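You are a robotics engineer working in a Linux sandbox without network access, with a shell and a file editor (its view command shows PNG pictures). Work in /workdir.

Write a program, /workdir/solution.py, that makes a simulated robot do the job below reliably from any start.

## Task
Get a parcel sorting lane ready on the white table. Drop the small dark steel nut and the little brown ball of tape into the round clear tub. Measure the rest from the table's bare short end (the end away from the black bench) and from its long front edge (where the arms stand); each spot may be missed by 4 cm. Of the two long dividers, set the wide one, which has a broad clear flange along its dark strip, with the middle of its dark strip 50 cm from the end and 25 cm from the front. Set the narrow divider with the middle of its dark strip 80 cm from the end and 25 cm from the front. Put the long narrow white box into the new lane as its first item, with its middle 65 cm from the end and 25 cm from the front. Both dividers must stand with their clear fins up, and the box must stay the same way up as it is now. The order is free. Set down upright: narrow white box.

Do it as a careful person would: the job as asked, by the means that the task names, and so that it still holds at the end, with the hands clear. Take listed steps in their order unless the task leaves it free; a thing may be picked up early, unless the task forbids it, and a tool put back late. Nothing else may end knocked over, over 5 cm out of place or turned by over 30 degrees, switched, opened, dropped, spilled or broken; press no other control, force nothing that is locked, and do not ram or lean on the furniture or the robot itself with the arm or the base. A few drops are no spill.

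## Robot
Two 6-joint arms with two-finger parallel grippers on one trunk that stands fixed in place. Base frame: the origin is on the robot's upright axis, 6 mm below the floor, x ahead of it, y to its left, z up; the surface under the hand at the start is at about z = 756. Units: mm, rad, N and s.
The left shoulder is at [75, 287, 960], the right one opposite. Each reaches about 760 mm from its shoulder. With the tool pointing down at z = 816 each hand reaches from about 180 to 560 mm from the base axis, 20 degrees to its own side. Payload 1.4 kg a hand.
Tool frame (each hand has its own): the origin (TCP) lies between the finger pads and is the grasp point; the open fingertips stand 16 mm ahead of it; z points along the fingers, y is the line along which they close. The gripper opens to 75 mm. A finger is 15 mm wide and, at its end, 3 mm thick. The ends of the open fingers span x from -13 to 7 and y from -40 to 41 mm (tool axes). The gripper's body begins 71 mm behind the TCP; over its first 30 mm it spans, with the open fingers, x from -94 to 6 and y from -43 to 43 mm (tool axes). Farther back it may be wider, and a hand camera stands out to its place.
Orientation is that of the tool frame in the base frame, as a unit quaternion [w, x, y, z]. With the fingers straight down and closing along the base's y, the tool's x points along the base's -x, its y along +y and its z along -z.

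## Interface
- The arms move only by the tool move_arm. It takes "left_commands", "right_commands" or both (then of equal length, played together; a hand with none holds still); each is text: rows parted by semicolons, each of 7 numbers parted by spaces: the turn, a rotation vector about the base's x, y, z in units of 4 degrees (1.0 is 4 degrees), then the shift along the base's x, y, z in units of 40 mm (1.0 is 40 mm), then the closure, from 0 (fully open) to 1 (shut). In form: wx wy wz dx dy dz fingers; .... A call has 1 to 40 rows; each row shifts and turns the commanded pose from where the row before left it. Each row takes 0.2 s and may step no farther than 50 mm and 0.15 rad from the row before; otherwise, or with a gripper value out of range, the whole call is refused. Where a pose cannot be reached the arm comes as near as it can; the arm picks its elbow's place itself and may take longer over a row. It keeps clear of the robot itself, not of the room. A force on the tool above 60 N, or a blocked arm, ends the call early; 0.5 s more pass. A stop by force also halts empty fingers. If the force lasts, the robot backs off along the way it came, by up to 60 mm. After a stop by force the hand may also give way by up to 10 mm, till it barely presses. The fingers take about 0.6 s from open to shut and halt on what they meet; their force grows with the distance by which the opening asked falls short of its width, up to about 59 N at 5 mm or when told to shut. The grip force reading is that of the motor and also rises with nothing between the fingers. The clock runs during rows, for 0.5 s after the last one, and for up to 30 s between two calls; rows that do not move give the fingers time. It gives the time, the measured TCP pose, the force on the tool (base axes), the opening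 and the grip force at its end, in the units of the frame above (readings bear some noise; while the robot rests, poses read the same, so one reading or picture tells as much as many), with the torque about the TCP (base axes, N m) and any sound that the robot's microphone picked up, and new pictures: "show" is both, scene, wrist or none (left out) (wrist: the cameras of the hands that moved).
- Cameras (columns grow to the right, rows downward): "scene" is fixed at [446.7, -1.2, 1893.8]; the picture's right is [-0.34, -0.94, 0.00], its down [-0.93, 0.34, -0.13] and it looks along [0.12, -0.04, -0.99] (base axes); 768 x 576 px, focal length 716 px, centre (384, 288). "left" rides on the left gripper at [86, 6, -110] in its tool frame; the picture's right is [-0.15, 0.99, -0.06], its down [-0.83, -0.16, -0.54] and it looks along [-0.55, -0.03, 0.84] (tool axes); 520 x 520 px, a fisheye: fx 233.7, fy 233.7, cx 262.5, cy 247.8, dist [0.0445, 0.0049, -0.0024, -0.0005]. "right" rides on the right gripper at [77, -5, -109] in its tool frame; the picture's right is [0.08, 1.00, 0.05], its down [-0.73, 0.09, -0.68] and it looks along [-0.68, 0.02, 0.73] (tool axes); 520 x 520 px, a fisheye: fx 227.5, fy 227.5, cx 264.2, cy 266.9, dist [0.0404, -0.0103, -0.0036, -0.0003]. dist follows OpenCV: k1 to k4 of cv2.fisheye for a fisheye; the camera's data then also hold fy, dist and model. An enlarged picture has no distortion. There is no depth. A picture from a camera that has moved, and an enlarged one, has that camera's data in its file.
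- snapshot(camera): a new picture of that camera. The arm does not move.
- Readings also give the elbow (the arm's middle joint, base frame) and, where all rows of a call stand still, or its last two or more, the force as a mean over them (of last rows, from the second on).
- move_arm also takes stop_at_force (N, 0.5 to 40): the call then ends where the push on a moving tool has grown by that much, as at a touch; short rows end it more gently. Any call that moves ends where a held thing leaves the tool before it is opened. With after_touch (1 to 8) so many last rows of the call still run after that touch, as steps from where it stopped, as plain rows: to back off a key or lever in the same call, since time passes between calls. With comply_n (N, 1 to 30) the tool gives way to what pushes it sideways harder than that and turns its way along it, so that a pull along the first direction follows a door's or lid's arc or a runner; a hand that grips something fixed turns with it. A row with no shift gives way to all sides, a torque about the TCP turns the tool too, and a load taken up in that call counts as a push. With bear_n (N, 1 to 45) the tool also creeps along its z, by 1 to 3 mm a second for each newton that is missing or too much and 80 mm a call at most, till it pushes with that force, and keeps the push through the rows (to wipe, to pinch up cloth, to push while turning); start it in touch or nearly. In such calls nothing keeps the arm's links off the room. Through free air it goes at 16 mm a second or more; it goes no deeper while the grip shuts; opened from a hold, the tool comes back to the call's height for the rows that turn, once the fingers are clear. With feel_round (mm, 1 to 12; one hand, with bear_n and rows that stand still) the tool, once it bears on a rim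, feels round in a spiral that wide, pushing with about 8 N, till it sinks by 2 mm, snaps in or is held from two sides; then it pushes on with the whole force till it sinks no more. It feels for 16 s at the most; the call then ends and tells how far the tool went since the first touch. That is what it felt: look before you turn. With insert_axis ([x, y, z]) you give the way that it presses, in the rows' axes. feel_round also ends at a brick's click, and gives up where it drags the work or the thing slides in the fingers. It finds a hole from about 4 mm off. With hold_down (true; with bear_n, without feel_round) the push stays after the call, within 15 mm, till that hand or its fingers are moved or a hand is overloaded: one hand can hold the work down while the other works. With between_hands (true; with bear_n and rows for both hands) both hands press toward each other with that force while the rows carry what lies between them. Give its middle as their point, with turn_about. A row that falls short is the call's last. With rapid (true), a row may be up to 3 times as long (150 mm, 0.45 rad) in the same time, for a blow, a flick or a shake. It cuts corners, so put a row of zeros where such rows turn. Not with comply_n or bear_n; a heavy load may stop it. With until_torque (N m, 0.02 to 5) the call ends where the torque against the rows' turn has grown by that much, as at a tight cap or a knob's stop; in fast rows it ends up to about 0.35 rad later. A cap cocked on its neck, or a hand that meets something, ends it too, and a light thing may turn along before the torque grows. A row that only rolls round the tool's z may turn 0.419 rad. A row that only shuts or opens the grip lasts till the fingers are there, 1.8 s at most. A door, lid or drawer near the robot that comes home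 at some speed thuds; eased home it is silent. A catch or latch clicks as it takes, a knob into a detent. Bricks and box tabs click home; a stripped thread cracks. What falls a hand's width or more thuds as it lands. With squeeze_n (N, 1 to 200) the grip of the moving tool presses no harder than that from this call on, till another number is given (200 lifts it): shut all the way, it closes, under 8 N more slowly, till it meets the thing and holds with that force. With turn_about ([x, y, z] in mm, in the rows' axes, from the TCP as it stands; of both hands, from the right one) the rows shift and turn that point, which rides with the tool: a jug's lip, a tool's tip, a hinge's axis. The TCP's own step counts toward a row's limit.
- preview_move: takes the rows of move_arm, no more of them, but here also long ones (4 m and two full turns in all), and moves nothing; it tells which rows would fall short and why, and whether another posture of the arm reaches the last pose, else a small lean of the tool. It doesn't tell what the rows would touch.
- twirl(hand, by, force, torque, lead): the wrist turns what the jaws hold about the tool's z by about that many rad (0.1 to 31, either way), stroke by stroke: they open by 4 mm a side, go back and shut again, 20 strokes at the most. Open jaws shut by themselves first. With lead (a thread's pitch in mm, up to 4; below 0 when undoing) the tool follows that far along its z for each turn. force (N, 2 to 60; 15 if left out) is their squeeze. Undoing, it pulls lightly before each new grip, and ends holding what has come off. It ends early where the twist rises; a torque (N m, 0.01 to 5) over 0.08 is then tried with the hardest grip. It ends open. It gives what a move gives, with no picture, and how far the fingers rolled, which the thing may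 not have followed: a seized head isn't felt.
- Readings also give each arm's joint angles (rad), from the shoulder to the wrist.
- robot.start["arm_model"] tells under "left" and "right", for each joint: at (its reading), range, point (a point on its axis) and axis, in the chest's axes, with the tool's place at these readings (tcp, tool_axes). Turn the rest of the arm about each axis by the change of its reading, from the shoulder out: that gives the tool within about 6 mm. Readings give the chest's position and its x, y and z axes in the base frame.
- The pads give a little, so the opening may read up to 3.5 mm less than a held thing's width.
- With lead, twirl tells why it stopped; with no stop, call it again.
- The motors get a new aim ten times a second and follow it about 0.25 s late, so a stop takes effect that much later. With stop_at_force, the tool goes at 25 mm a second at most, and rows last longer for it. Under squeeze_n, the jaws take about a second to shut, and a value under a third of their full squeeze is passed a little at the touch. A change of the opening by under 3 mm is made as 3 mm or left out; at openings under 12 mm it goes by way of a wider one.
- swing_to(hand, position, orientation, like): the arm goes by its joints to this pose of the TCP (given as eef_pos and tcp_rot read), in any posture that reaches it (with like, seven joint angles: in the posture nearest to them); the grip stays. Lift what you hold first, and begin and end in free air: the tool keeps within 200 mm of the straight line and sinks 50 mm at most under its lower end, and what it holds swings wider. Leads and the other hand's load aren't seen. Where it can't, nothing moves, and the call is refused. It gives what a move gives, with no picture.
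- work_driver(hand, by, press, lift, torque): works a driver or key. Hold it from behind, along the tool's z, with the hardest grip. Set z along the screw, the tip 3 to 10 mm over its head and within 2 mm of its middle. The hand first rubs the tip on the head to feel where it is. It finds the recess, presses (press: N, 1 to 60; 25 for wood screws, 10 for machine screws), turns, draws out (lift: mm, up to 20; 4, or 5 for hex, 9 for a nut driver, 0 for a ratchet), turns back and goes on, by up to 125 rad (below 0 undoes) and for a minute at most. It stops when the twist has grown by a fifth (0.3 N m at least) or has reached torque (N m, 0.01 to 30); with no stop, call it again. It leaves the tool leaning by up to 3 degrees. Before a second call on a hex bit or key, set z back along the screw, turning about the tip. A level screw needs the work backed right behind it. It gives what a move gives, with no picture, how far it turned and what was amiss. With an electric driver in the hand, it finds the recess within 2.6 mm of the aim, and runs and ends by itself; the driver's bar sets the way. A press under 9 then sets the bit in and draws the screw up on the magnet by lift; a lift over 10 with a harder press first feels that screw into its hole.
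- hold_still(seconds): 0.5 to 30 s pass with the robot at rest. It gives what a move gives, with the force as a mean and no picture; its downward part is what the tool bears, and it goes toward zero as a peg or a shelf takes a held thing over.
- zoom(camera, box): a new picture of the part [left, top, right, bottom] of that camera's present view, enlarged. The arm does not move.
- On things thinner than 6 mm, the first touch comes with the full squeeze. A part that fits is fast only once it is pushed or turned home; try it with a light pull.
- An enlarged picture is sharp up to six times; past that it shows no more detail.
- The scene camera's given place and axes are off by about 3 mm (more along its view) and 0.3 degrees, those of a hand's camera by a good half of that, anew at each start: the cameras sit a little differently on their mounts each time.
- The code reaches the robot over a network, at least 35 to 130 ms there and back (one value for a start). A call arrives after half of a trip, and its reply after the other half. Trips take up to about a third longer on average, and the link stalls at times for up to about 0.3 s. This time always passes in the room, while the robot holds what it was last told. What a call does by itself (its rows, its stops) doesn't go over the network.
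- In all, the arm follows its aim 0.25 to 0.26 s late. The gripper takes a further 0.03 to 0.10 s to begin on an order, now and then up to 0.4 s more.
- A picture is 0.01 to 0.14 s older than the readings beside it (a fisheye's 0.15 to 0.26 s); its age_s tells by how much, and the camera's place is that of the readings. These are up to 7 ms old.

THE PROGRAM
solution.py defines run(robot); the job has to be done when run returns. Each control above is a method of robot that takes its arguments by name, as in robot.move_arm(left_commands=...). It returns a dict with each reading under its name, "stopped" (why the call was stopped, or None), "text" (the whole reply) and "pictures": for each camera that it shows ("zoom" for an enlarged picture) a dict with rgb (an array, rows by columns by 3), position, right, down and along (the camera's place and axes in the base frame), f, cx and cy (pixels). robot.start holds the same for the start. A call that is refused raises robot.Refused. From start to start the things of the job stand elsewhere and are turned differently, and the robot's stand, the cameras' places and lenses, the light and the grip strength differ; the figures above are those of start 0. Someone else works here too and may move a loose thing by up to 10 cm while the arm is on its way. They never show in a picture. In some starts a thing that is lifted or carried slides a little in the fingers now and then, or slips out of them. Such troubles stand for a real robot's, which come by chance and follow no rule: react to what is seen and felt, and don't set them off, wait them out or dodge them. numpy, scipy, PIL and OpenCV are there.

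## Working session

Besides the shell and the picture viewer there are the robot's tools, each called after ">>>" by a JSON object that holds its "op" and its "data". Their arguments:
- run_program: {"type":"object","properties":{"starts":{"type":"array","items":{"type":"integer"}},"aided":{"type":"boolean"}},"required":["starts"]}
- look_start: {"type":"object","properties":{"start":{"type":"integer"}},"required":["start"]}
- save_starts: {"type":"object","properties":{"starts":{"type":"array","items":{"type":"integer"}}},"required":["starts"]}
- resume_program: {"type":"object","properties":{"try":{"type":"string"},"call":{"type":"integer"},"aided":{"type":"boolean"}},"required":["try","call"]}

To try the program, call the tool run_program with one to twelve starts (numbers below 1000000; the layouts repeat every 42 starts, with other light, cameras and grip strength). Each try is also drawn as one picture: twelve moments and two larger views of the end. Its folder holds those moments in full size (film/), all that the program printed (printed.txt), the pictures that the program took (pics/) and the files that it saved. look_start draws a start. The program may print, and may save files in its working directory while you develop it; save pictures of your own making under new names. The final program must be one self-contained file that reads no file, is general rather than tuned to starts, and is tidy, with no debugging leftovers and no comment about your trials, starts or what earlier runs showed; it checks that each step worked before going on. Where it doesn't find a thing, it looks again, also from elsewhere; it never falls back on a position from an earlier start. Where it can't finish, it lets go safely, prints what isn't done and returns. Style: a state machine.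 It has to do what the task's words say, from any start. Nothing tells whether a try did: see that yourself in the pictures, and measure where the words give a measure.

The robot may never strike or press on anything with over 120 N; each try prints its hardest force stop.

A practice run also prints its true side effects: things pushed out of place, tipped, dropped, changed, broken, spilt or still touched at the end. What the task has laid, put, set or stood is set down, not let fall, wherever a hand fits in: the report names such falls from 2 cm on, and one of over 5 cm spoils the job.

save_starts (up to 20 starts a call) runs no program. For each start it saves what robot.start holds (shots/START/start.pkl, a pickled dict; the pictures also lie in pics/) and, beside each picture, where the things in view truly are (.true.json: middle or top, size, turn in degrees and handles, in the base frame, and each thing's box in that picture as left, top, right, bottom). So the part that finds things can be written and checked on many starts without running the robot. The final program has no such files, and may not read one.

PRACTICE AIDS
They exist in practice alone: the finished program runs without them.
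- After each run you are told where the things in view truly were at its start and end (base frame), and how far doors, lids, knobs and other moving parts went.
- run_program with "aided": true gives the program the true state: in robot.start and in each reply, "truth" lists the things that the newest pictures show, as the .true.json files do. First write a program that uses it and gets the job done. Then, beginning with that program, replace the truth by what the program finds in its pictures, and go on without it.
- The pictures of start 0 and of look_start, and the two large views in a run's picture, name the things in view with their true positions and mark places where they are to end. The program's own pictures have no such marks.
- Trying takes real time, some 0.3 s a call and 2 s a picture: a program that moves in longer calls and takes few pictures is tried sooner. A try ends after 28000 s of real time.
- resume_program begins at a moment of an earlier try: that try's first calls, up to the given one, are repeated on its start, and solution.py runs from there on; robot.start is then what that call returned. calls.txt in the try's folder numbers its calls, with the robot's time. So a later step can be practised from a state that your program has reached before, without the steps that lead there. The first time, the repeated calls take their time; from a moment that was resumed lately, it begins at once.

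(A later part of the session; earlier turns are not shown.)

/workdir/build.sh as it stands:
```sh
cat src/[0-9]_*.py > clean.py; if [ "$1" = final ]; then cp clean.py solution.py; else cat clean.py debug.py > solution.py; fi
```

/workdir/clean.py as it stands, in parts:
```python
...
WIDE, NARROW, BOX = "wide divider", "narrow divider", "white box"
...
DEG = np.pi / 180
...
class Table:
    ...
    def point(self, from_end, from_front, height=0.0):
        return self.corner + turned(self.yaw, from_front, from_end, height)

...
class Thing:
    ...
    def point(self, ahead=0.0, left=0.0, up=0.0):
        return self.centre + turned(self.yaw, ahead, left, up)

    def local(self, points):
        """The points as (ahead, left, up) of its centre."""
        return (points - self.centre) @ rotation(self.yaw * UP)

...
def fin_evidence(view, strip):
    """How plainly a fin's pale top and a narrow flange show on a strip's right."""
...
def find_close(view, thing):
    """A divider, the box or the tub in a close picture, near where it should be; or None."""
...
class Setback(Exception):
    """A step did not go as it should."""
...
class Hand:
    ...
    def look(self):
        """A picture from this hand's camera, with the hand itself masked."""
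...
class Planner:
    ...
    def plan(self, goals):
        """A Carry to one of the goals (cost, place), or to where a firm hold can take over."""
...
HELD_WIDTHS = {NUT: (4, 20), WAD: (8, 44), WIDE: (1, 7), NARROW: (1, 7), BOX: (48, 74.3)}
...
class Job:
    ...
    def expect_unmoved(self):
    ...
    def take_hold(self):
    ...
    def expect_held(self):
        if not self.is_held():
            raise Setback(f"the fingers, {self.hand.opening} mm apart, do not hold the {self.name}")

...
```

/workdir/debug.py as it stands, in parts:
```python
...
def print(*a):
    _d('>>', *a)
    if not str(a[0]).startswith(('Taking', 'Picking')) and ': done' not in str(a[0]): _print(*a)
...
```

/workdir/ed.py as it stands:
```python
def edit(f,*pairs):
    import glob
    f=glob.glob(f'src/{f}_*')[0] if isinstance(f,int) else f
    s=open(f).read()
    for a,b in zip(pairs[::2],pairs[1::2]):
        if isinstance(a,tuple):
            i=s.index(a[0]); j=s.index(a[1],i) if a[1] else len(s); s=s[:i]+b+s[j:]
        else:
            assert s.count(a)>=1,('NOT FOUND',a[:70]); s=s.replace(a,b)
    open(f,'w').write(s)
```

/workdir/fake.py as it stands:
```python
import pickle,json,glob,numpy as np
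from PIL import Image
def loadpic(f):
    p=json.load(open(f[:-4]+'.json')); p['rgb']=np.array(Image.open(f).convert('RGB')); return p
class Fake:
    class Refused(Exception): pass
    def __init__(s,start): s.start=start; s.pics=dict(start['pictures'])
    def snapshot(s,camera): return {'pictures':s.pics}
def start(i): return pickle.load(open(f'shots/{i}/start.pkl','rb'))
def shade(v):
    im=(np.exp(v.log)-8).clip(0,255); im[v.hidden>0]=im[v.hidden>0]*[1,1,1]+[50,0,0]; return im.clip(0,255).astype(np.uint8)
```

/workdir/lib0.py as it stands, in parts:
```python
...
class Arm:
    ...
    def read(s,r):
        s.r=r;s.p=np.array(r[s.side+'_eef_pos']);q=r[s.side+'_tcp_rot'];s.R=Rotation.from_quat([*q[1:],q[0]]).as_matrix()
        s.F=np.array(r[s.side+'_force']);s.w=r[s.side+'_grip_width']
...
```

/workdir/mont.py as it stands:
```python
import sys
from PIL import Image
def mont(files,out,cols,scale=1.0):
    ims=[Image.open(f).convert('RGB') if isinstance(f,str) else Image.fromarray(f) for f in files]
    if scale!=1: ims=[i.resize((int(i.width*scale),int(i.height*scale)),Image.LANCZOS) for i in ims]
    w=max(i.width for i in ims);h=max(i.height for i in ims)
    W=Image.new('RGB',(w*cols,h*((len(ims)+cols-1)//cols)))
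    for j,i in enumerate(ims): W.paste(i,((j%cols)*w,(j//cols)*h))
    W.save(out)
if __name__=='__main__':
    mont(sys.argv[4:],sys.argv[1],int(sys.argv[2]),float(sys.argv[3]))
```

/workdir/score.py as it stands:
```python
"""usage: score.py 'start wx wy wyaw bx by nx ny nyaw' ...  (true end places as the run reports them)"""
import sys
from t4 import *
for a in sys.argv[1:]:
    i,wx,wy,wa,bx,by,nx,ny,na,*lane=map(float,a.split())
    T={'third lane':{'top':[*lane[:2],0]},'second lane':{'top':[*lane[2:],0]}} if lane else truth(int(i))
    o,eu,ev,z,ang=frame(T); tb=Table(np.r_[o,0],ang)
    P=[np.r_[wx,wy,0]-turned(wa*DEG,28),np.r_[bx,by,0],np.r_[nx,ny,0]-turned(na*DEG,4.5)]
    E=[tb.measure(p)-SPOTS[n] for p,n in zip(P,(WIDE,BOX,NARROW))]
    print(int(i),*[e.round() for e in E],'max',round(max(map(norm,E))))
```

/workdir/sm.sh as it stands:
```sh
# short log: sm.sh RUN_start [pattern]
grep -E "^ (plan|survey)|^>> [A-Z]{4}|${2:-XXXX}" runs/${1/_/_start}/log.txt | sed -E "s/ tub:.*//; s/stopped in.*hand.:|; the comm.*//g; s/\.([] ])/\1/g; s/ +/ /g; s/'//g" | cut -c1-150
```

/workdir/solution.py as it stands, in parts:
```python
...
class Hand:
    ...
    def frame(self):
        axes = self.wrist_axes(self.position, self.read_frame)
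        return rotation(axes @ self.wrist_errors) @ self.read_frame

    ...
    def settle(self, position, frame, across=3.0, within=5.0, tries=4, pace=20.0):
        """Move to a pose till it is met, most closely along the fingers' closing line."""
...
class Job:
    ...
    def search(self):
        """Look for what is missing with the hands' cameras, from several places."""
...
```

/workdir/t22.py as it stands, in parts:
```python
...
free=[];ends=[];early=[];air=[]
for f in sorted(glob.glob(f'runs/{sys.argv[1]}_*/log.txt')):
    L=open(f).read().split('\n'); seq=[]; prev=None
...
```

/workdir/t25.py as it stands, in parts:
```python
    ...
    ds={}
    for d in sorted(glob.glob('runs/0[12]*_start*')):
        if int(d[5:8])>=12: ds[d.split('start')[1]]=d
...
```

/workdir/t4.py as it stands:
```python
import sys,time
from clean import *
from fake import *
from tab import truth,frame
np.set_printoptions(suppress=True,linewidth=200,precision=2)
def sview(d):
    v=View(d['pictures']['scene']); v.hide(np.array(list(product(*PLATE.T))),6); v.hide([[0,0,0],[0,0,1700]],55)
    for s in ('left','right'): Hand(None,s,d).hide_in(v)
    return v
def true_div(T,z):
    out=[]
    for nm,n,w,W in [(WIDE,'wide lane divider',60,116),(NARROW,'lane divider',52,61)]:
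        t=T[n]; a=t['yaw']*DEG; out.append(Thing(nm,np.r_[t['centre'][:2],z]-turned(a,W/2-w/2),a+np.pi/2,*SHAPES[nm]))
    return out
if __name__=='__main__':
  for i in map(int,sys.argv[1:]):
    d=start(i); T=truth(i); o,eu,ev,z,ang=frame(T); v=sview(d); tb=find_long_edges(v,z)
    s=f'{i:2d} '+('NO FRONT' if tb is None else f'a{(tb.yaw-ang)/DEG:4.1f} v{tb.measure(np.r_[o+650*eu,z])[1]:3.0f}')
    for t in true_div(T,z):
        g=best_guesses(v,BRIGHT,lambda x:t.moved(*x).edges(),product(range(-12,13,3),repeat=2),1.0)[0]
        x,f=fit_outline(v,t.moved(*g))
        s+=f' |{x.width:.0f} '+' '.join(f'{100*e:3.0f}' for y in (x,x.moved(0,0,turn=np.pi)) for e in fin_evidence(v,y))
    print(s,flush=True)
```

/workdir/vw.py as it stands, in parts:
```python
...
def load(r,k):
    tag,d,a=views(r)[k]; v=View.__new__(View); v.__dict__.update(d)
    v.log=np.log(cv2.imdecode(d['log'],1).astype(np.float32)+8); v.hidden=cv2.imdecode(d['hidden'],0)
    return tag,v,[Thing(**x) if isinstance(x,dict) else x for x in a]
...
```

View /workdir/view/a.png

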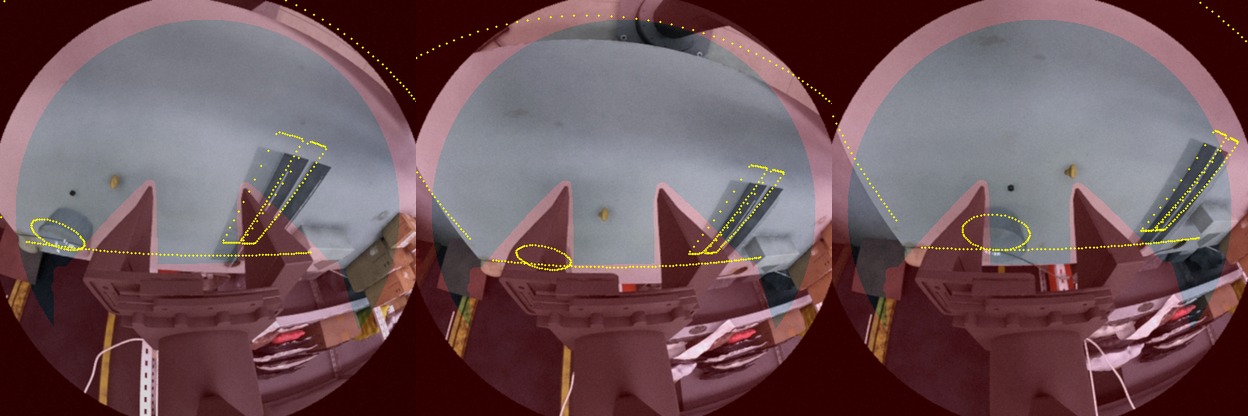

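```bash
cd /workdir && cp clean.py old023.py && cp -r src src_023 && python - <<'E'
from ed import edit
edit(2, '''    return [wide, away if fin_evidence(view, away) > 0.1 else toward]
''','''    plainly_away = fin_evidence(view, away) > max(0.1, fin_evidence(view, toward))
    return [wide, away if plainly_away else toward]
''',
'''    across, turns = range(-24, 25, 3), np.array([-3, 0, 3]) * DEG
    along, spread = [0], [1, 15, 3, 0.05, 0.1]
''','''    across, turns = range(-24, 25, 3), np.array([-3, 0, 3]) * DEG
    along, spread = [0], [1, 15, 3, 0.05, 0.1]
''')
edit(5, '''        self.expect_unmoved()
        self.take_hold()
        self.plan.places[0] = thing
''','''        self.expect_unmoved()
        self.take_hold()
        self.plan.places[0] = thing
''',
'''        self.expect_held()
        self.tried[self.name].clear()
''','''        if self.name == NARROW and hand.opening < HELD_WIDTHS[NARROW][0]:
            self.things[NARROW].yaw += np.pi    # its clear fin must be on the strip's other side
        self.expect_held()
        self.tried[self.name].clear()
''',
'''            seen = find_close(hand.look(), thing)
            if seen is None:
                raise Setback(f"the hand's camera does not see the {thing.name}")
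''','''            view = hand.look()
            guesses = (replace(thing, centre=thing.point(ahead)) for ahead in (0, 22, -22))
            seen = next(filter(None, (find_close(view, guess) for guess in guesses)), None)
            if seen is None:
                raise Setback(f"the hand's camera does not see the {thing.name}")
''')
E
sh build.sh; cat > t26.py <<'E'
from vw import *
import re,time
for d in sorted(glob.glob('runs/0[12]*_start*')):
    if int(d[5:8])<12: continue
    try: L=open(d+'/log.txt').read()
    except: continue
    r=d[5:].replace('_start','_')
    for m in re.finditer(r'close (wide divider|narrow divider|white box) None.*\[v(\d+)\]',L):
        k=int(m.group(2))
        try: tag,v,a=load(r,k)
        except Exception as e: print(r,k,e); continue
        t=a[0]; out=[]
        for ahead in (0,22,-22):
            f=find_close(v,replace(t,centre=t.point(ahead))); out.append(None if f is None else t.local(f.centre))
        print(r,k,t.name,out)
E
python t26.py
```

```text
023_225 34 narrow divider [None, array([22. , 12.3, -2.8]), None]
023_225 36 narrow divider [None, array([22.4,  0.7, -2.2]), None]
023_229 14 wide divider [None, array([21. ,  4.4, -3.7]), None]
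023_229 16 wide divider [None, array([22. ,  6.9,  2.1]), None]
```

>>> {"op": "run_program", "data": {"starts": [225,229,234,235,236,237,238,239,240,241,242,243]}}

```text
start 225: the program ran to its end; ended at 375 s after 210 calls; force stops 0; side effects: none; picture: runs/024_start225/film.png
truly, at the start (base frame, mm): steel nut middle [238.0, -255.0, 745.0], turned 31.0 degrees; clear tub middle [399.0, -453.0, 777.0], turned 180.0 degrees; tape wad middle [233.0, -88.0, 751.0], turned -115.0 degrees; wide lane divider middle [402.0, 49.0, 765.0], turned -96.0 degrees; third lane top [475.0, -267.0, 742.0], turned -97.0 degrees; narrow white box middle [462.0, 286.0, 784.0], turned -146.0 degrees; second lane edge top [422.0, -120.0, 742.0], turned -97.0 degrees; lane divider middle [413.0, 141.0, 765.0], turned -97.0 degrees; second lane top [548.0, 6.0, 742.0], turned -97.0 degrees
truly, at the end (base frame, mm): steel nut middle [425.0, -461.0, 749.0], turned -46.0 degrees; clear tub middle [399.0, -453.0, 777.0], turned 180.0 degrees; tape wad middle [359.0, -438.0, 751.0], turned 82.0 degrees; wide lane divider middle [424.0, -268.0, 765.0], turned -97.0 degrees; third lane top [475.0, -267.0, 742.0], turned -97.0 degrees; narrow white box middle [448.0, -104.0, 784.0], turned -97.0 degrees; lane divider middle [471.0, 51.0, 765.0], turned -96.0 degrees; second lane top [548.0, 6.0, 742.0], turned -97.0 degrees
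Looking for the ball of tape
wide [497. 253.]-0 narro[796. 265.]0 white[636. 258.]180 tub[286. 254.]7 tub:['ball of tape', 'steel nut'] [1, 1, 1, 2, 1] cpu 32

start 229: the program ran to its end; ended at 428 s after 282 calls; force stops 0; side effects: none; picture: runs/024_start229/film.png
truly, at the start (base frame, mm): steel nut middle [593.0, -262.0, 756.0], turned -75.0 degrees; clear tub middle [712.0, -288.0, 787.0], turned -84.0 degrees; tape wad middle [532.0, -156.0, 762.0], turned -158.0 degrees; wide lane divider middle [582.0, 167.0, 776.0], turned -83.0 degrees; third lane top [522.0, -148.0, 752.0], turned -84.0 degrees; narrow white box middle [578.0, 428.0, 792.0], turned 5.0 degrees; second lane edge top [437.0, -16.0, 752.0], turned -84.0 degrees; lane divider middle [572.0, 258.0, 776.0], turned -84.0 degrees; second lane top [531.0, 135.0, 752.0], turned -84.0 degrees
truly, at the end (base frame, mm): steel nut middle [738.0, -287.0, 762.0], turned 173.0 degrees; clear tub middle [712.0, -288.0, 787.0], turned -84.0 degrees; tape wad middle [728.0, -315.0, 766.0], turned 11.0 degrees; wide lane divider middle [468.0, -158.0, 776.0], turned -84.0 degrees; third lane top [522.0, -148.0, 752.0], turned -84.0 degrees; narrow white box middle [455.0, 30.0, 792.0], turned 96.0 degrees; second lane edge top [437.0, -16.0, 752.0], turned -84.0 degrees; lane divider middle [434.0, 166.0, 776.0], turned -84.0 degrees; second lane top [531.0, 135.0, 752.0], turned -84.0 degrees
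GRASP: the fingers do not get down far enough
wide [501. 249.]-0 narro[803. 251.]-0 white[662. 259.]180 tub[319. 480.]-7 tub:['ball of tape', 'steel nut'] [1, 1, 3, 1, 1] cpu 34

start 234: the program ran to its end; ended at 348 s after 208 calls; force stops 0; side effects: none; picture: runs/024_start234/film.png
truly, at the start (base frame, mm): steel nut middle [552.0, -270.0, 749.0], turned -57.0 degrees; clear tub middle [590.0, -402.0, 782.0], turned -141.0 degrees; tape wad middle [452.0, -53.0, 756.0], turned 51.0 degrees; wide lane divider middle [579.0, 124.0, 769.0], turned -90.0 degrees; third lane top [483.0, -181.0, 745.0], turned -90.0 degrees; narrow white box middle [572.0, 361.0, 788.0], turned 138.0 degrees; second lane edge top [414.0, -41.0, 745.0], turned -90.0 degrees; lane divider middle [580.0, 216.0, 769.0], turned -91.0 degrees; second lane top [525.0, 99.0, 745.0], turned -90.0 degrees
truly, at the end (base frame, mm): steel nut middle [585.0, -398.0, 752.0], turned -82.0 degrees; clear tub middle [590.0, -402.0, 782.0], turned -141.0 degrees; tape wad middle [622.0, -412.0, 759.0], turned -62.0 degrees; wide lane divider middle [425.0, -194.0, 769.0], turned -91.0 degrees; third lane top [483.0, -181.0, 745.0], turned -90.0 degrees; narrow white box middle [431.0, -22.0, 788.0], turned 89.0 degrees; second lane edge top [414.0, -41.0, 745.0], turned -90.0 degrees; lane divider middle [429.0, 128.0, 769.0], turned -91.0 degrees; second lane top [525.0, 99.0, 745.0], turned -90.0 degrees
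Looking for the table's bare end
wide [504. 247.]-0 narro[801. 256.]-0 white[648. 250.]-0 tub[270. 412.]0 tub:['ball of tape', 'steel nut'] [1, 1, 2, 1, 1] cpu 29

start 235: the program ran to its end; ended at 405 s after 240 calls; force stops 0; side effects: none; picture: runs/024_start235/film.png
truly, at the start (base frame, mm): steel nut middle [570.0, -232.0, 762.0], turned 3.0 degrees; clear tub middle [635.0, -393.0, 795.0], turned -112.0 degrees; tape wad middle [302.0, -228.0, 768.0], turned -43.0 degrees; wide lane divider middle [471.0, -3.0, 782.0], turned 84.0 degrees; third lane top [540.0, -250.0, 759.0], turned -89.0 degrees; narrow white box middle [574.0, 269.0, 799.0], turned 110.0 degrees; second lane edge top [469.0, -111.0, 759.0], turned -89.0 degrees; lane divider middle [407.0, 146.0, 782.0], turned -89.0 degrees; second lane top [577.0, 30.0, 759.0], turned -89.0 degrees
truly, at the end (base frame, mm): steel nut middle [668.0, -379.0, 766.0], turned 178.0 degrees; clear tub middle [635.0, -393.0, 795.0], turned -112.0 degrees; tape wad middle [653.0, -395.0, 772.0], turned -73.0 degrees; wide lane divider middle [484.0, -206.0, 782.0], turned 91.0 degrees; third lane top [540.0, -250.0, 759.0], turned -89.0 degrees; narrow white box middle [494.0, -83.0, 799.0], turned 90.0 degrees; second lane edge top [469.0, -111.0, 759.0], turned -89.0 degrees; lane divider middle [484.0, 63.0, 782.0], turned -90.0 degrees; second lane top [577.0, 30.0, 759.0], turned -89.0 degrees
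Looking for the table's bare end
PINCH: the hand's camera does not see the steel nut
wide [504. 246.]180 narro[803. 250.]-0 white[653. 256.]-1 tub[343. 394.]-0 tub:['ball of tape', 'steel nut'] [2, 1, 1, 2, 2] cpu 35

start 236: the program ran to its end; ended at 354 s after 216 calls; force stops 0; side effects: none; picture: runs/024_start236/film.png
truly, at the start (base frame, mm): steel nut middle [536.0, -126.0, 763.0], turned -27.0 degrees; clear tub middle [519.0, -455.0, 798.0], turned 140.0 degrees; tape wad middle [352.0, -248.0, 770.0], turned 61.0 degrees; wide lane divider middle [510.0, 77.0, 783.0], turned -94.0 degrees; third lane top [485.0, -228.0, 760.0], turned -95.0 degrees; narrow white box middle [623.0, 293.0, 801.0], turned -97.0 degrees; second lane edge top [427.0, -83.0, 760.0], turned -95.0 degrees; lane divider middle [517.0, 169.0, 783.0], turned -95.0 degrees; second lane top [548.0, 48.0, 760.0], turned -95.0 degrees
truly, at the end (base frame, mm): steel nut middle [517.0, -455.0, 767.0], turned -69.0 degrees; clear tub middle [519.0, -456.0, 798.0], turned 140.0 degrees; tape wad middle [545.0, -478.0, 774.0], turned -105.0 degrees; wide lane divider middle [431.0, -230.0, 783.0], turned -94.0 degrees; third lane top [485.0, -228.0, 760.0], turned -95.0 degrees; narrow white box middle [441.0, -52.0, 801.0], turned -95.0 degrees; lane divider middle [458.0, 97.0, 783.0], turned -95.0 degrees; second lane top [548.0, 48.0, 760.0], turned -95.0 degrees
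wide [498. 250.]0 narro[802. 249.]-0 white[650. 250.]179 tub[254. 357.]5 tub:['ball of tape', 'steel nut'] [1, 1, 1, 2, 1] cpu 30

start 237: the program ran to its end; ended at 393 s after 234 calls; force stops 0; side effects: none; picture: runs/024_start237/film.png
truly, at the start (base frame, mm): steel nut middle [595.0, -88.0, 761.0], turned -52.0 degrees; clear tub middle [600.0, -308.0, 794.0], turned -85.0 degrees; tape wad middle [639.0, -32.0, 767.0], turned 92.0 degrees; wide lane divider middle [625.0, 108.0, 781.0], turned -88.0 degrees; third lane top [534.0, -169.0, 758.0], turned -84.0 degrees; narrow white box middle [525.0, 417.0, 801.0], turned 155.0 degrees; second lane edge top [449.0, -37.0, 758.0], turned -84.0 degrees; lane divider middle [546.0, 233.0, 781.0], turned -84.0 degrees; second lane top [542.0, 114.0, 758.0], turned -84.0 degrees
truly, at the end (base frame, mm): steel nut middle [610.0, -281.0, 765.0], turned -117.0 degrees; clear tub middle [600.0, -308.0, 794.0], turned -85.0 degrees; tape wad middle [579.0, -317.0, 772.0], turned 9.0 degrees; wide lane divider middle [479.0, -186.0, 781.0], turned -84.0 degrees; third lane top [534.0, -169.0, 758.0], turned -84.0 degrees; narrow white box middle [458.0, -12.0, 801.0], turned 97.0 degrees; second lane edge top [449.0, -37.0, 758.0], turned -84.0 degrees; lane divider middle [441.0, 134.0, 781.0], turned -83.0 degrees; second lane top [542.0, 114.0, 758.0], turned -84.0 degrees
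wide [499. 252.]-0 narro[800. 249.]0 white[648. 247.]0 tub[335. 358.]-6 tub:['ball of tape', 'steel nut'] [1, 1, 2, 1, 1] cpu 30

start 238: the program ran to its end; ended at 350 s after 214 calls; force stops 0; side effects: none; picture: runs/024_start238/film.png
truly, at the start (base frame, mm): steel nut middle [468.0, -181.0, 747.0], turned 150.0 degrees; clear tub middle [492.0, -422.0, 781.0], turned 61.0 degrees; tape wad middle [506.0, -177.0, 754.0], turned -168.0 degrees; wide lane divider middle [509.0, 32.0, 767.0], turned -104.0 degrees; third lane top [480.0, -237.0, 744.0], turned -96.0 degrees; narrow white box middle [662.0, 293.0, 784.0], turned 164.0 degrees; second lane edge top [425.0, -90.0, 744.0], turned -96.0 degrees; lane divider middle [586.0, 152.0, 767.0], turned -96.0 degrees; second lane top [549.0, 37.0, 744.0], turned -96.0 degrees
truly, at the end (base frame, mm): steel nut middle [493.0, -422.0, 751.0], turned 117.0 degrees; clear tub middle [492.0, -422.0, 781.0], turned 61.0 degrees; tape wad middle [477.0, -415.0, 758.0], turned 149.0 degrees; wide lane divider middle [431.0, -236.0, 767.0], turned -96.0 degrees; third lane top [480.0, -237.0, 744.0], turned -96.0 degrees; narrow white box middle [448.0, -48.0, 784.0], turned 84.0 degrees; second lane edge top [425.0, -90.0, 744.0], turned -96.0 degrees; lane divider middle [466.0, 88.0, 767.0], turned -96.0 degrees; second lane top [549.0, 37.0, 744.0], turned -96.0 degrees
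Looking for the table's bare end
wide [505. 251.]0 narro[804. 252.]0 white[665. 244.]-0 tub[302. 333.]6 tub:['ball of tape', 'steel nut'] [1, 1, 1, 2, 1] cpu 31

start 239: the program ran to its end; ended at 390 s after 231 calls; force stops 0; side effects: none; picture: runs/024_start239/film.png
truly, at the start (base frame, mm): steel nut middle [617.0, -224.0, 757.0], turned 87.0 degrees; clear tub middle [663.0, -486.0, 793.0], turned -96.0 degrees; tape wad middle [495.0, -396.0, 762.0], turned -138.0 degrees; wide lane divider middle [573.0, -88.0, 776.0], turned 73.0 degrees; third lane top [503.0, -308.0, 753.0], turned -96.0 degrees; narrow white box middle [714.0, 249.0, 796.0], turned -65.0 degrees; second lane edge top [448.0, -162.0, 753.0], turned -96.0 degrees; lane divider middle [642.0, 78.0, 776.0], turned -96.0 degrees; second lane top [571.0, -34.0, 753.0], turned -96.0 degrees
truly, at the end (base frame, mm): steel nut middle [660.0, -465.0, 761.0], turned -87.0 degrees; clear tub middle [664.0, -486.0, 793.0], turned -96.0 degrees; tape wad middle [682.0, -452.0, 765.0], turned 138.0 degrees; wide lane divider middle [454.0, -256.0, 776.0], turned 84.0 degrees; third lane top [503.0, -308.0, 753.0], turned -96.0 degrees; narrow white box middle [468.0, -138.0, 796.0], turned -96.0 degrees; lane divider middle [479.0, 7.0, 776.0], turned -97.0 degrees; second lane top [571.0, -34.0, 753.0], turned -96.0 degrees
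wide [501. 251.]180 narro[798. 248.]-1 white[649. 252.]-1 tub[319. 486.]6 tub:['ball of tape', 'steel nut'] [1, 1, 1, 2, 1] cpu 34

start 240: the program ran to its end; ended at 345 s after 211 calls; force stops 0; side effects: none; picture: runs/024_start240/film.png
truly, at the start (base frame, mm): steel nut middle [659.0, -153.0, 750.0], turned 156.0 degrees; clear tub middle [602.0, -449.0, 784.0], turned 123.0 degrees; tape wad middle [539.0, -63.0, 756.0], turned 55.0 degrees; wide lane divider middle [618.0, 64.0, 771.0], turned -87.0 degrees; third lane top [523.0, -246.0, 747.0], turned -88.0 degrees; narrow white box middle [533.0, 349.0, 787.0], turned 30.0 degrees; second lane edge top [448.0, -108.0, 747.0], turned -88.0 degrees; lane divider middle [614.0, 156.0, 771.0], turned -88.0 degrees; second lane top [553.0, 36.0, 747.0], turned -88.0 degrees
truly, at the end (base frame, mm): steel nut middle [613.0, -440.0, 758.0], turned 125.0 degrees; clear tub middle [602.0, -449.0, 784.0], turned 123.0 degrees; tape wad middle [635.0, -482.0, 757.0], turned 60.0 degrees; wide lane divider middle [472.0, -259.0, 771.0], turned -88.0 degrees; third lane top [523.0, -246.0, 747.0], turned -88.0 degrees; narrow white box middle [464.0, -76.0, 787.0], turned 92.0 degrees; lane divider middle [460.0, 78.0, 771.0], turned -88.0 degrees; second lane top [553.0, 36.0, 747.0], turned -88.0 degrees
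wide [494. 252.]0 narro[807. 252.]-0 white[652. 250.]180 tub[274. 375.]-2 tub:['ball of tape', 'steel nut'] [1, 1, 1, 2, 1] cpu 31

start 241: the program ran to its end; ended at 438 s after 266 calls; force stops 0; side effects: none; picture: runs/024_start241/film.png
truly, at the start (base frame, mm): steel nut middle [561.0, -308.0, 743.0], turned 130.0 degrees; clear tub middle [579.0, -421.0, 778.0], turned -7.0 degrees; tape wad middle [455.0, -260.0, 750.0], turned 51.0 degrees; wide lane divider middle [545.0, -85.0, 764.0], turned -85.0 degrees; third lane top [514.0, -295.0, 740.0], turned -95.0 degrees; narrow white box middle [605.0, 262.0, 780.0], turned -170.0 degrees; second lane edge top [458.0, -149.0, 740.0], turned -95.0 degrees; lane divider middle [602.0, 96.0, 764.0], turned -96.0 degrees; second lane top [581.0, -20.0, 740.0], turned -95.0 degrees
truly, at the end (base frame, mm): steel nut middle [581.0, -422.0, 747.0], turned 109.0 degrees; clear tub middle [579.0, -421.0, 778.0], turned -7.0 degrees; tape wad middle [609.0, -444.0, 753.0], turned 32.0 degrees; wide lane divider middle [467.0, -251.0, 764.0], turned 85.0 degrees; third lane top [514.0, -295.0, 740.0], turned -95.0 degrees; narrow white box middle [473.0, -117.0, 780.0], turned 84.0 degrees; second lane edge top [458.0, -149.0, 740.0], turned -95.0 degrees; lane divider middle [474.0, 12.0, 764.0], turned -95.0 degrees; second lane top [581.0, -20.0, 740.0], turned -95.0 degrees
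Looking for the table's bare end
PINCH: the hand's camera does not see the steel nut
wide [500. 251.]-180 narro[792. 239.]-0 white[660. 246.]-0 tub[369. 379.]5 tub:['ball of tape', 'steel nut'] [2, 1, 2, 2, 1] cpu 35

start 242: the program ran to its end; ended at 453 s after 264 calls; force stops 0; side effects: none; picture: runs/024_start242/film.png
truly, at the start (base frame, mm): steel nut middle [534.0, -140.0, 744.0], turned -151.0 degrees; clear tub middle [474.0, -266.0, 777.0], turned -89.0 degrees; tape wad middle [301.0, -218.0, 751.0], turned 25.0 degrees; wide lane divider middle [373.0, 84.0, 765.0], turned -84.0 degrees; third lane top [545.0, -208.0, 741.0], turned -85.0 degrees; narrow white box middle [546.0, 291.0, 785.0], turned 84.0 degrees; second lane edge top [462.0, -75.0, 741.0], turned -85.0 degrees; lane divider middle [364.0, 175.0, 765.0], turned -85.0 degrees; second lane top [559.0, 74.0, 741.0], turned -85.0 degrees
truly, at the end (base frame, mm): steel nut middle [469.0, -273.0, 748.0], turned -173.0 degrees; clear tub middle [473.0, -273.0, 777.0], turned -88.0 degrees; tape wad middle [519.0, -277.0, 751.0], turned 136.0 degrees; wide lane divider middle [484.0, -143.0, 765.0], turned 95.0 degrees; third lane top [545.0, -208.0, 741.0], turned -85.0 degrees; narrow white box middle [484.0, -41.0, 785.0], turned 95.0 degrees; second lane edge top [462.0, -75.0, 741.0], turned -85.0 degrees; lane divider middle [471.0, 109.0, 765.0], turned -85.0 degrees; second lane top [559.0, 74.0, 741.0], turned -85.0 degrees
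Looking for the table's bare end
CARRY: the left arm was stopped in row 7 (left hand): the held thing left the tool; the commanded pose is now the measured one
wide [517. 248.]-180 narro[802. 258.]0 white[647. 256.]-180 tub[415. 226.]-5 tub:['ball of tape', 'steel nut'] [1, 1, 2, 3, 1] cpu 38

start 243: the program ran to its end; ended at 428 s after 264 calls; force stops 0; side effects: none; picture: runs/024_start243/film.png
truly, at the start (base frame, mm): steel nut middle [466.0, -108.0, 748.0], turned -26.0 degrees; clear tub middle [534.0, -284.0, 781.0], turned 10.0 degrees; tape wad middle [317.0, -5.0, 754.0], turned 121.0 degrees; wide lane divider middle [422.0, 137.0, 768.0], turned -86.0 degrees; third lane top [546.0, -126.0, 744.0], turned -85.0 degrees; narrow white box middle [352.0, 371.0, 786.0], turned -73.0 degrees; second lane edge top [464.0, 7.0, 744.0], turned -85.0 degrees; lane divider middle [378.0, 259.0, 768.0], turned -85.0 degrees; second lane top [561.0, 157.0, 744.0], turned -85.0 degrees
truly, at the end (base frame, mm): steel nut middle [533.0, -284.0, 752.0], turned -61.0 degrees; clear tub middle [534.0, -284.0, 781.0], turned 10.0 degrees; tape wad middle [556.0, -291.0, 756.0], turned 146.0 degrees; wide lane divider middle [492.0, -132.0, 768.0], turned -85.0 degrees; third lane top [546.0, -126.0, 744.0], turned -85.0 degrees; narrow white box middle [481.0, 42.0, 786.0], turned -86.0 degrees; lane divider middle [469.0, 196.0, 768.0], turned -85.0 degrees; second lane top [561.0, 157.0, 744.0], turned -85.0 degrees
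PINCH: the right arm was stopped in row 1 (right hand): the held thing left the tool; the commanded pose is now the measured one
wide [502. 247.]0 narro[805. 254.]-1 tub[321. 277.]-5 white[650. 252.]-1 tub:['ball of tape', 'steel nut'] [1, 2, 1, 3, 1] cpu 38
```

```bash
cd /workdir && python score.py '222 416 -212 -96 441 -55 451 99 -96 471 -226 540 48' '223 492 -112 92 496 -11 483 145 -89 550 -167 583 114' '227 461 -297 -92 473 -135 482 27 -92 528 -288 577 -10' '233 530 -126 93 520 -10 500 144 -86 573 -178 594 104' '225 424 -268 -97 448 -104 471 51 -96 475 -267 548 6' '229 468 -158 -84 455 30 434 166 -84 522 -148 531 135' '234 425 -194 -91 431 -22 429 128 -91 483 -181 525 99' '235 484 -206 91 494 -83 484 63 -90 540 -250 577 30' '238 431 -236 -96 448 -48 466 88 -96 480 -237 549 37' '241 467 -251 85 473 -117 474 12 -95 514 -295 581 -20' '242 484 -143 95 484 -41 471 109 -85 545 -208 559 74' '243 492 -132 -85 481 42 469 196 -85 546 -126 561 157' | awk '{printf "%s:%s ", $1,$NF}'; echo; sed -n '/plan wide/,/GRASP/p' runs/024_start229/log.txt | head -24 | sed -E "s/ +/ /g" | cut -c1-120;  bash sm.sh 024_243 | cut -c1-100 | tail -12
```

```text
222:17 223:13 227:21 233:12 225:12 229:15 234:12 235:6 238:15 241:24 242:23 243:12 
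 plan wide divider right turn 0 back 120 lean 28 roll 0 n 22 to [500. 250.] lift 22.0 22.0
>> Taking the wide divider with the right hand.
 follow r 8 [413.8 125.8 939.6] err [-2.1 3. 6.8] [ 1.4 -0.2 0.1] w 43.9 F [-4.8 -8.3 -2.5] 
 follow r 1 [424. 138.2 836.6] err [0.6 3.4 2.1] [ 0.1 -0.4 -0.2] w 43.9 F [-0.7 0.3 1.6] 
 follow r 1 [424. 138.2 836.6] err [ 1.3 -0.6 -2.6] [-0.6 -0. -0.2] w 43.9 F [1.1 2.7 1.4] 
 close wide divider None ['20/42', '20/42', '20/42'] [v15]
 close wide divider (([ -6.8, 34.6, -10.3]), (-1.5), (60.0)) ['21/41', '19/41', '21/41'] [v16]
 follow r 1 [429.5 142.5 823.6] err [ -3.4 -16.9 6.2] [-0.1 -0.2 0.7] w 43.9 F [-2.1 -3.1 1.1] REACH
 follow r 1 [429.5 142.5 823.6] err [ -3.8 -16.4 4.3] [-0.1 -0.1 0.6] w 43.9 F [-1.8 -2.1 1.3] REACH
 follow r 1 [429.5 142.5 823.6] err [ -4.5 -15.7 3.4] [-0.1 0. 0.4] w 43.9 F [-1.1 -1.9 1. ] REACH
 follow r 1 [429.5 142.5 823.6] err [ -4.5 -15.7 3.4] [-0.1 0. 0.4] w 43.9 F [-0.8 -1.9 1.1] REACH
 follow r 1 [429.5 142.5 823.6] err [ -5.5 -15.3 2.6] [ 0.1 0.2 -0. ] w 43.9 F [-1.8 -1.4 1. ] REACH
 close wide divider (([-0.1, 7.4, 5.8]), (0.8), (60.0)) ['26/41', '26/41', '25/41'] [v17]
 follow r 1 [430.3 140.5 823.6] err [ -5. -20. -2.4] [ 0.1 -0.1 -0.7] w 43.9 F [-0.2 0.2 1.3] REACH
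 follow r 1 [430.3 140.5 823.6] err [ -5.3 -19.5 -2.1] [ 0.2 -0.2 -0.4] w 43.9 F [ 0. -1. 1.6] REACH
 follow r 1 [430.3 140.5 823.6] err [ -5.3 -19.5 -2.1] [ 0.2 -0.2 -0.4] w 43.9 F [ 0.5 -1.3 1. ] REACH
 follow r 1 [430.3 140.5 823.6] err [ -5.6 -19.3 -2.2] [ 0.1 -0.2 -0.3] w 43.9 F [-0.2 -0.1 1.1] REACH
 follow r 1 [430.3 140.5 823.6] err [ -6.1 -19.1 -2.3] [ 0.1 -0.2 -0.3] w 43.9 F [-0.7 0. 0.7] REACH
 close wide divider (([0.2, 0.2, 3.4]), (0.6), (60.0)) ['26/42', '26/42', '23/41'] [v18]
 follow r 1 [430.8 139.1 823.6] err [ -9.1 -19.2 -8.2] [-0.3 0.3 -1.2] w 43.9 F [-1.7 -0.6 2.9] REACH
 follow r 1 [430.8 139.1 823.6] err [ -8.4 -17.7 -7.3] [ 0. 0. -1.] w 43.9 F [0.8 0.8 0.5] REACH
 follow r 1 [430.8 139.1 823.6] err [ -9.5 -18.4 -12.7] [-0.6 0.3 -0.9] w 43.9 F [ 0.2 0. -1. ] REACH
 follow r 1 [430.8 139.1 823.6] err [-10.7 -19.7 -17.3] [-1. 0.6 -0.9] w 43.9 F [-0.1 -1. -0.7] REACH
 follow r 1 [430.8 139.1 823.6] err [-11.2 -20.5 -22.5] [-1.3 0.8 -0.7] w 43.9 F [ 1.6 -1.8 -2.1] REACH
 survey 136.6 wide [775 206]-1 narro[876 169]-0 white[986 154]12 tub[321 277]-5 ball [600 71]-5
 survey 179.1 wide [775 206]-1 narro[876 169]-0 white[986 154]12 tub[321 277]-5
 plan wide divider right turn 0 back 40 lean 28 roll 0 n 19 to [500 250] lift 22.0 22.0
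 survey 228.9 wide [502 247]0 narro[876 169]-0 white[986 154]12 tub[321 277]-5
 plan narrow divider left turn 0 back 0 lean 15 roll 0 n 16 to [875 390] lift 20.057447360477283 22.
 survey 274.7 wide [502 247]0 narro[873 386]-1 white[986 154]12 tub[321 277]-5
 plan white box left turn 0 back 0 lean 15 roll 0 n 30 to [650 250] lift 22.0 22.0
 survey 333.9 wide [502 247]0 narro[873 386]-1 tub[321 277]-5 white[670 247]-1
 plan white box left turn 0 back 0 lean 15 roll 0 n 3 to [650 250] lift 22.0 22.0
 survey 383.8 wide [502 247]0 narro[873 386]-1 tub[321 277]-5 white[650 252]-1
 plan narrow divider left turn 0 back 0 lean 15 roll 0 n 10 to [800 250] lift 22.0 22.0
 survey 427.9 wide [502 247]0 narro[805 254]-1 tub[321 277]-5 white[650 252]-1
```

```bash
cd /workdir && python - <<'E'
import glob,re,numpy as np
n=0
for d in sorted(glob.glob('runs/0[12]*_start*')):
    if int(d[5:8])<15: continue
    try: L=[l for l in open(d+'/log.txt') if 'camshift' not in l]
    except: continue
    looked=False
    for a,b in zip(L,L[1:]):
        if b.startswith(' plan'): looked=False
        if b.startswith('  close') and 'tub' not in b:
            if looked and 'follow' in a:
                e=np.array(re.search(r'err \[(.*?)\]',a).group(1).split(),float); n+=1
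                if np.hypot(*e[:2])>7: print(d,b[8:20],e,'REACH' in a)
            looked=True
print(n)
from ed import edit
edit(5,'''            hand.settle(position, frame, across, within=7, tries=5, pace=12)
''','''            hand.settle(position, frame, across, within=7, tries=5, pace=12)
            if abs((position - hand.position) @ frame[:, 1]) > 9:
                raise Setback(f"the {hand.side} hand does not get over the {thing.name}")
''')
E
sh build.sh
cat >> solution.py <<'E'
_fd = find_dividers
def find_dividers(v, t):
    r = _fd(v, t)
    if r: r[1].yaw += np.pi
    return r
E
```

```text
runs/024_start229 wide divider [ -5.5 -15.3   2.6] True
runs/024_start229 wide divider [ -6.1 -19.1  -2.3] True
runs/024_start229 wide divider [-11.2 -20.5 -22.5] True
363
```

>>> {"op": "run_program", "data": {"starts": [244,245]}}

```text
start 244: the program ran to its end; ended at 378 s after 240 calls; force stops 0; side effects: none; picture: runs/025_start244/film.png
truly, at the start (base frame, mm): clear tub middle [493.0, -356.0, 786.0], turned -121.0 degrees; tape wad middle [358.0, -183.0, 760.0], turned 71.0 degrees; wide lane divider middle [389.0, 52.0, 774.0], turned -76.0 degrees; third lane top [480.0, -168.0, 750.0], turned -87.0 degrees; narrow white box middle [411.0, 400.0, 794.0], turned -142.0 degrees; second lane edge top [402.0, -32.0, 750.0], turned -87.0 degrees; lane divider middle [436.0, 228.0, 774.0], turned -87.0 degrees; second lane top [505.0, 114.0, 750.0], turned -87.0 degrees
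truly, at the end (base frame, mm): steel nut middle [493.0, -357.0, 757.0], turned 153.0 degrees; clear tub middle [493.0, -356.0, 786.0], turned -121.0 degrees; tape wad middle [532.0, -378.0, 760.0], turned 0.0 degrees; wide lane divider middle [421.0, -168.0, 774.0], turned -87.0 degrees; third lane top [480.0, -168.0, 750.0], turned -87.0 degrees; narrow white box middle [420.0, 12.0, 794.0], turned -87.0 degrees; second lane edge top [402.0, -32.0, 750.0], turned -87.0 degrees; lane divider middle [410.0, 154.0, 774.0], turned -87.0 degrees; second lane top [505.0, 114.0, 750.0], turned -87.0 degrees
PINCH: the hand's camera does not see the steel nut
GRASP: the fingers, 0.0 mm apart, do not hold the narrow divider
wide [508. 244.]0 narro[807. 251.]-0 white[662. 252.]180 tub[290. 307.]-3 tub:['ball of tape', 'steel nut'] [2, 1, 1, 3, 1] cpu 35

start 245: the program ran to its end; ended at 317 s after 189 calls; force stops 0; side effects: none; picture: runs/025_start245/film.png
truly, at the start (base frame, mm): steel nut middle [627.0, -179.0, 754.0], turned 60.0 degrees; clear tub middle [634.0, -422.0, 791.0], turned 106.0 degrees; tape wad middle [498.0, -259.0, 760.0], turned 123.0 degrees; wide lane divider middle [595.0, 26.0, 774.0], turned 81.0 degrees; third lane top [501.0, -227.0, 751.0], turned -85.0 degrees; narrow white box middle [501.0, 300.0, 796.0], turned 86.0 degrees; second lane edge top [420.0, -93.0, 751.0], turned -85.0 degrees; lane divider middle [537.0, 174.0, 774.0], turned -87.0 degrees; second lane top [519.0, 55.0, 751.0], turned -85.0 degrees
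truly, at the end (base frame, mm): steel nut middle [642.0, -445.0, 761.0], turned -156.0 degrees; clear tub middle [634.0, -422.0, 791.0], turned 106.0 degrees; tape wad middle [628.0, -413.0, 765.0], turned 48.0 degrees; wide lane divider middle [446.0, -171.0, 774.0], turned 96.0 degrees; third lane top [501.0, -227.0, 751.0], turned -85.0 degrees; narrow white box middle [437.0, -49.0, 796.0], turned 95.0 degrees; second lane edge top [420.0, -93.0, 751.0], turned -85.0 degrees; lane divider middle [426.0, 93.0, 774.0], turned -85.0 degrees; second lane top [519.0, 55.0, 751.0], turned -85.0 degrees
GRASP: the fingers, 0.0 mm apart, do not hold the narrow divider
wide [509. 251.]-179 narro[801. 251.]0 white[657. 250.]-180 tub[271. 418.]-5 tub:['ball of tape', 'steel nut'] [1, 1, 1, 1, 2] cpu 28
```

```bash
cd /workdir && sh build.sh && tail -2 solution.py | cut -c1-80
```

```text
    open('log.txt', 'w').write('\n'.join(_LOG).replace('np.float64', '').replace
    pickle.dump(_VIEWS, open('views.pkl', 'wb'))
```

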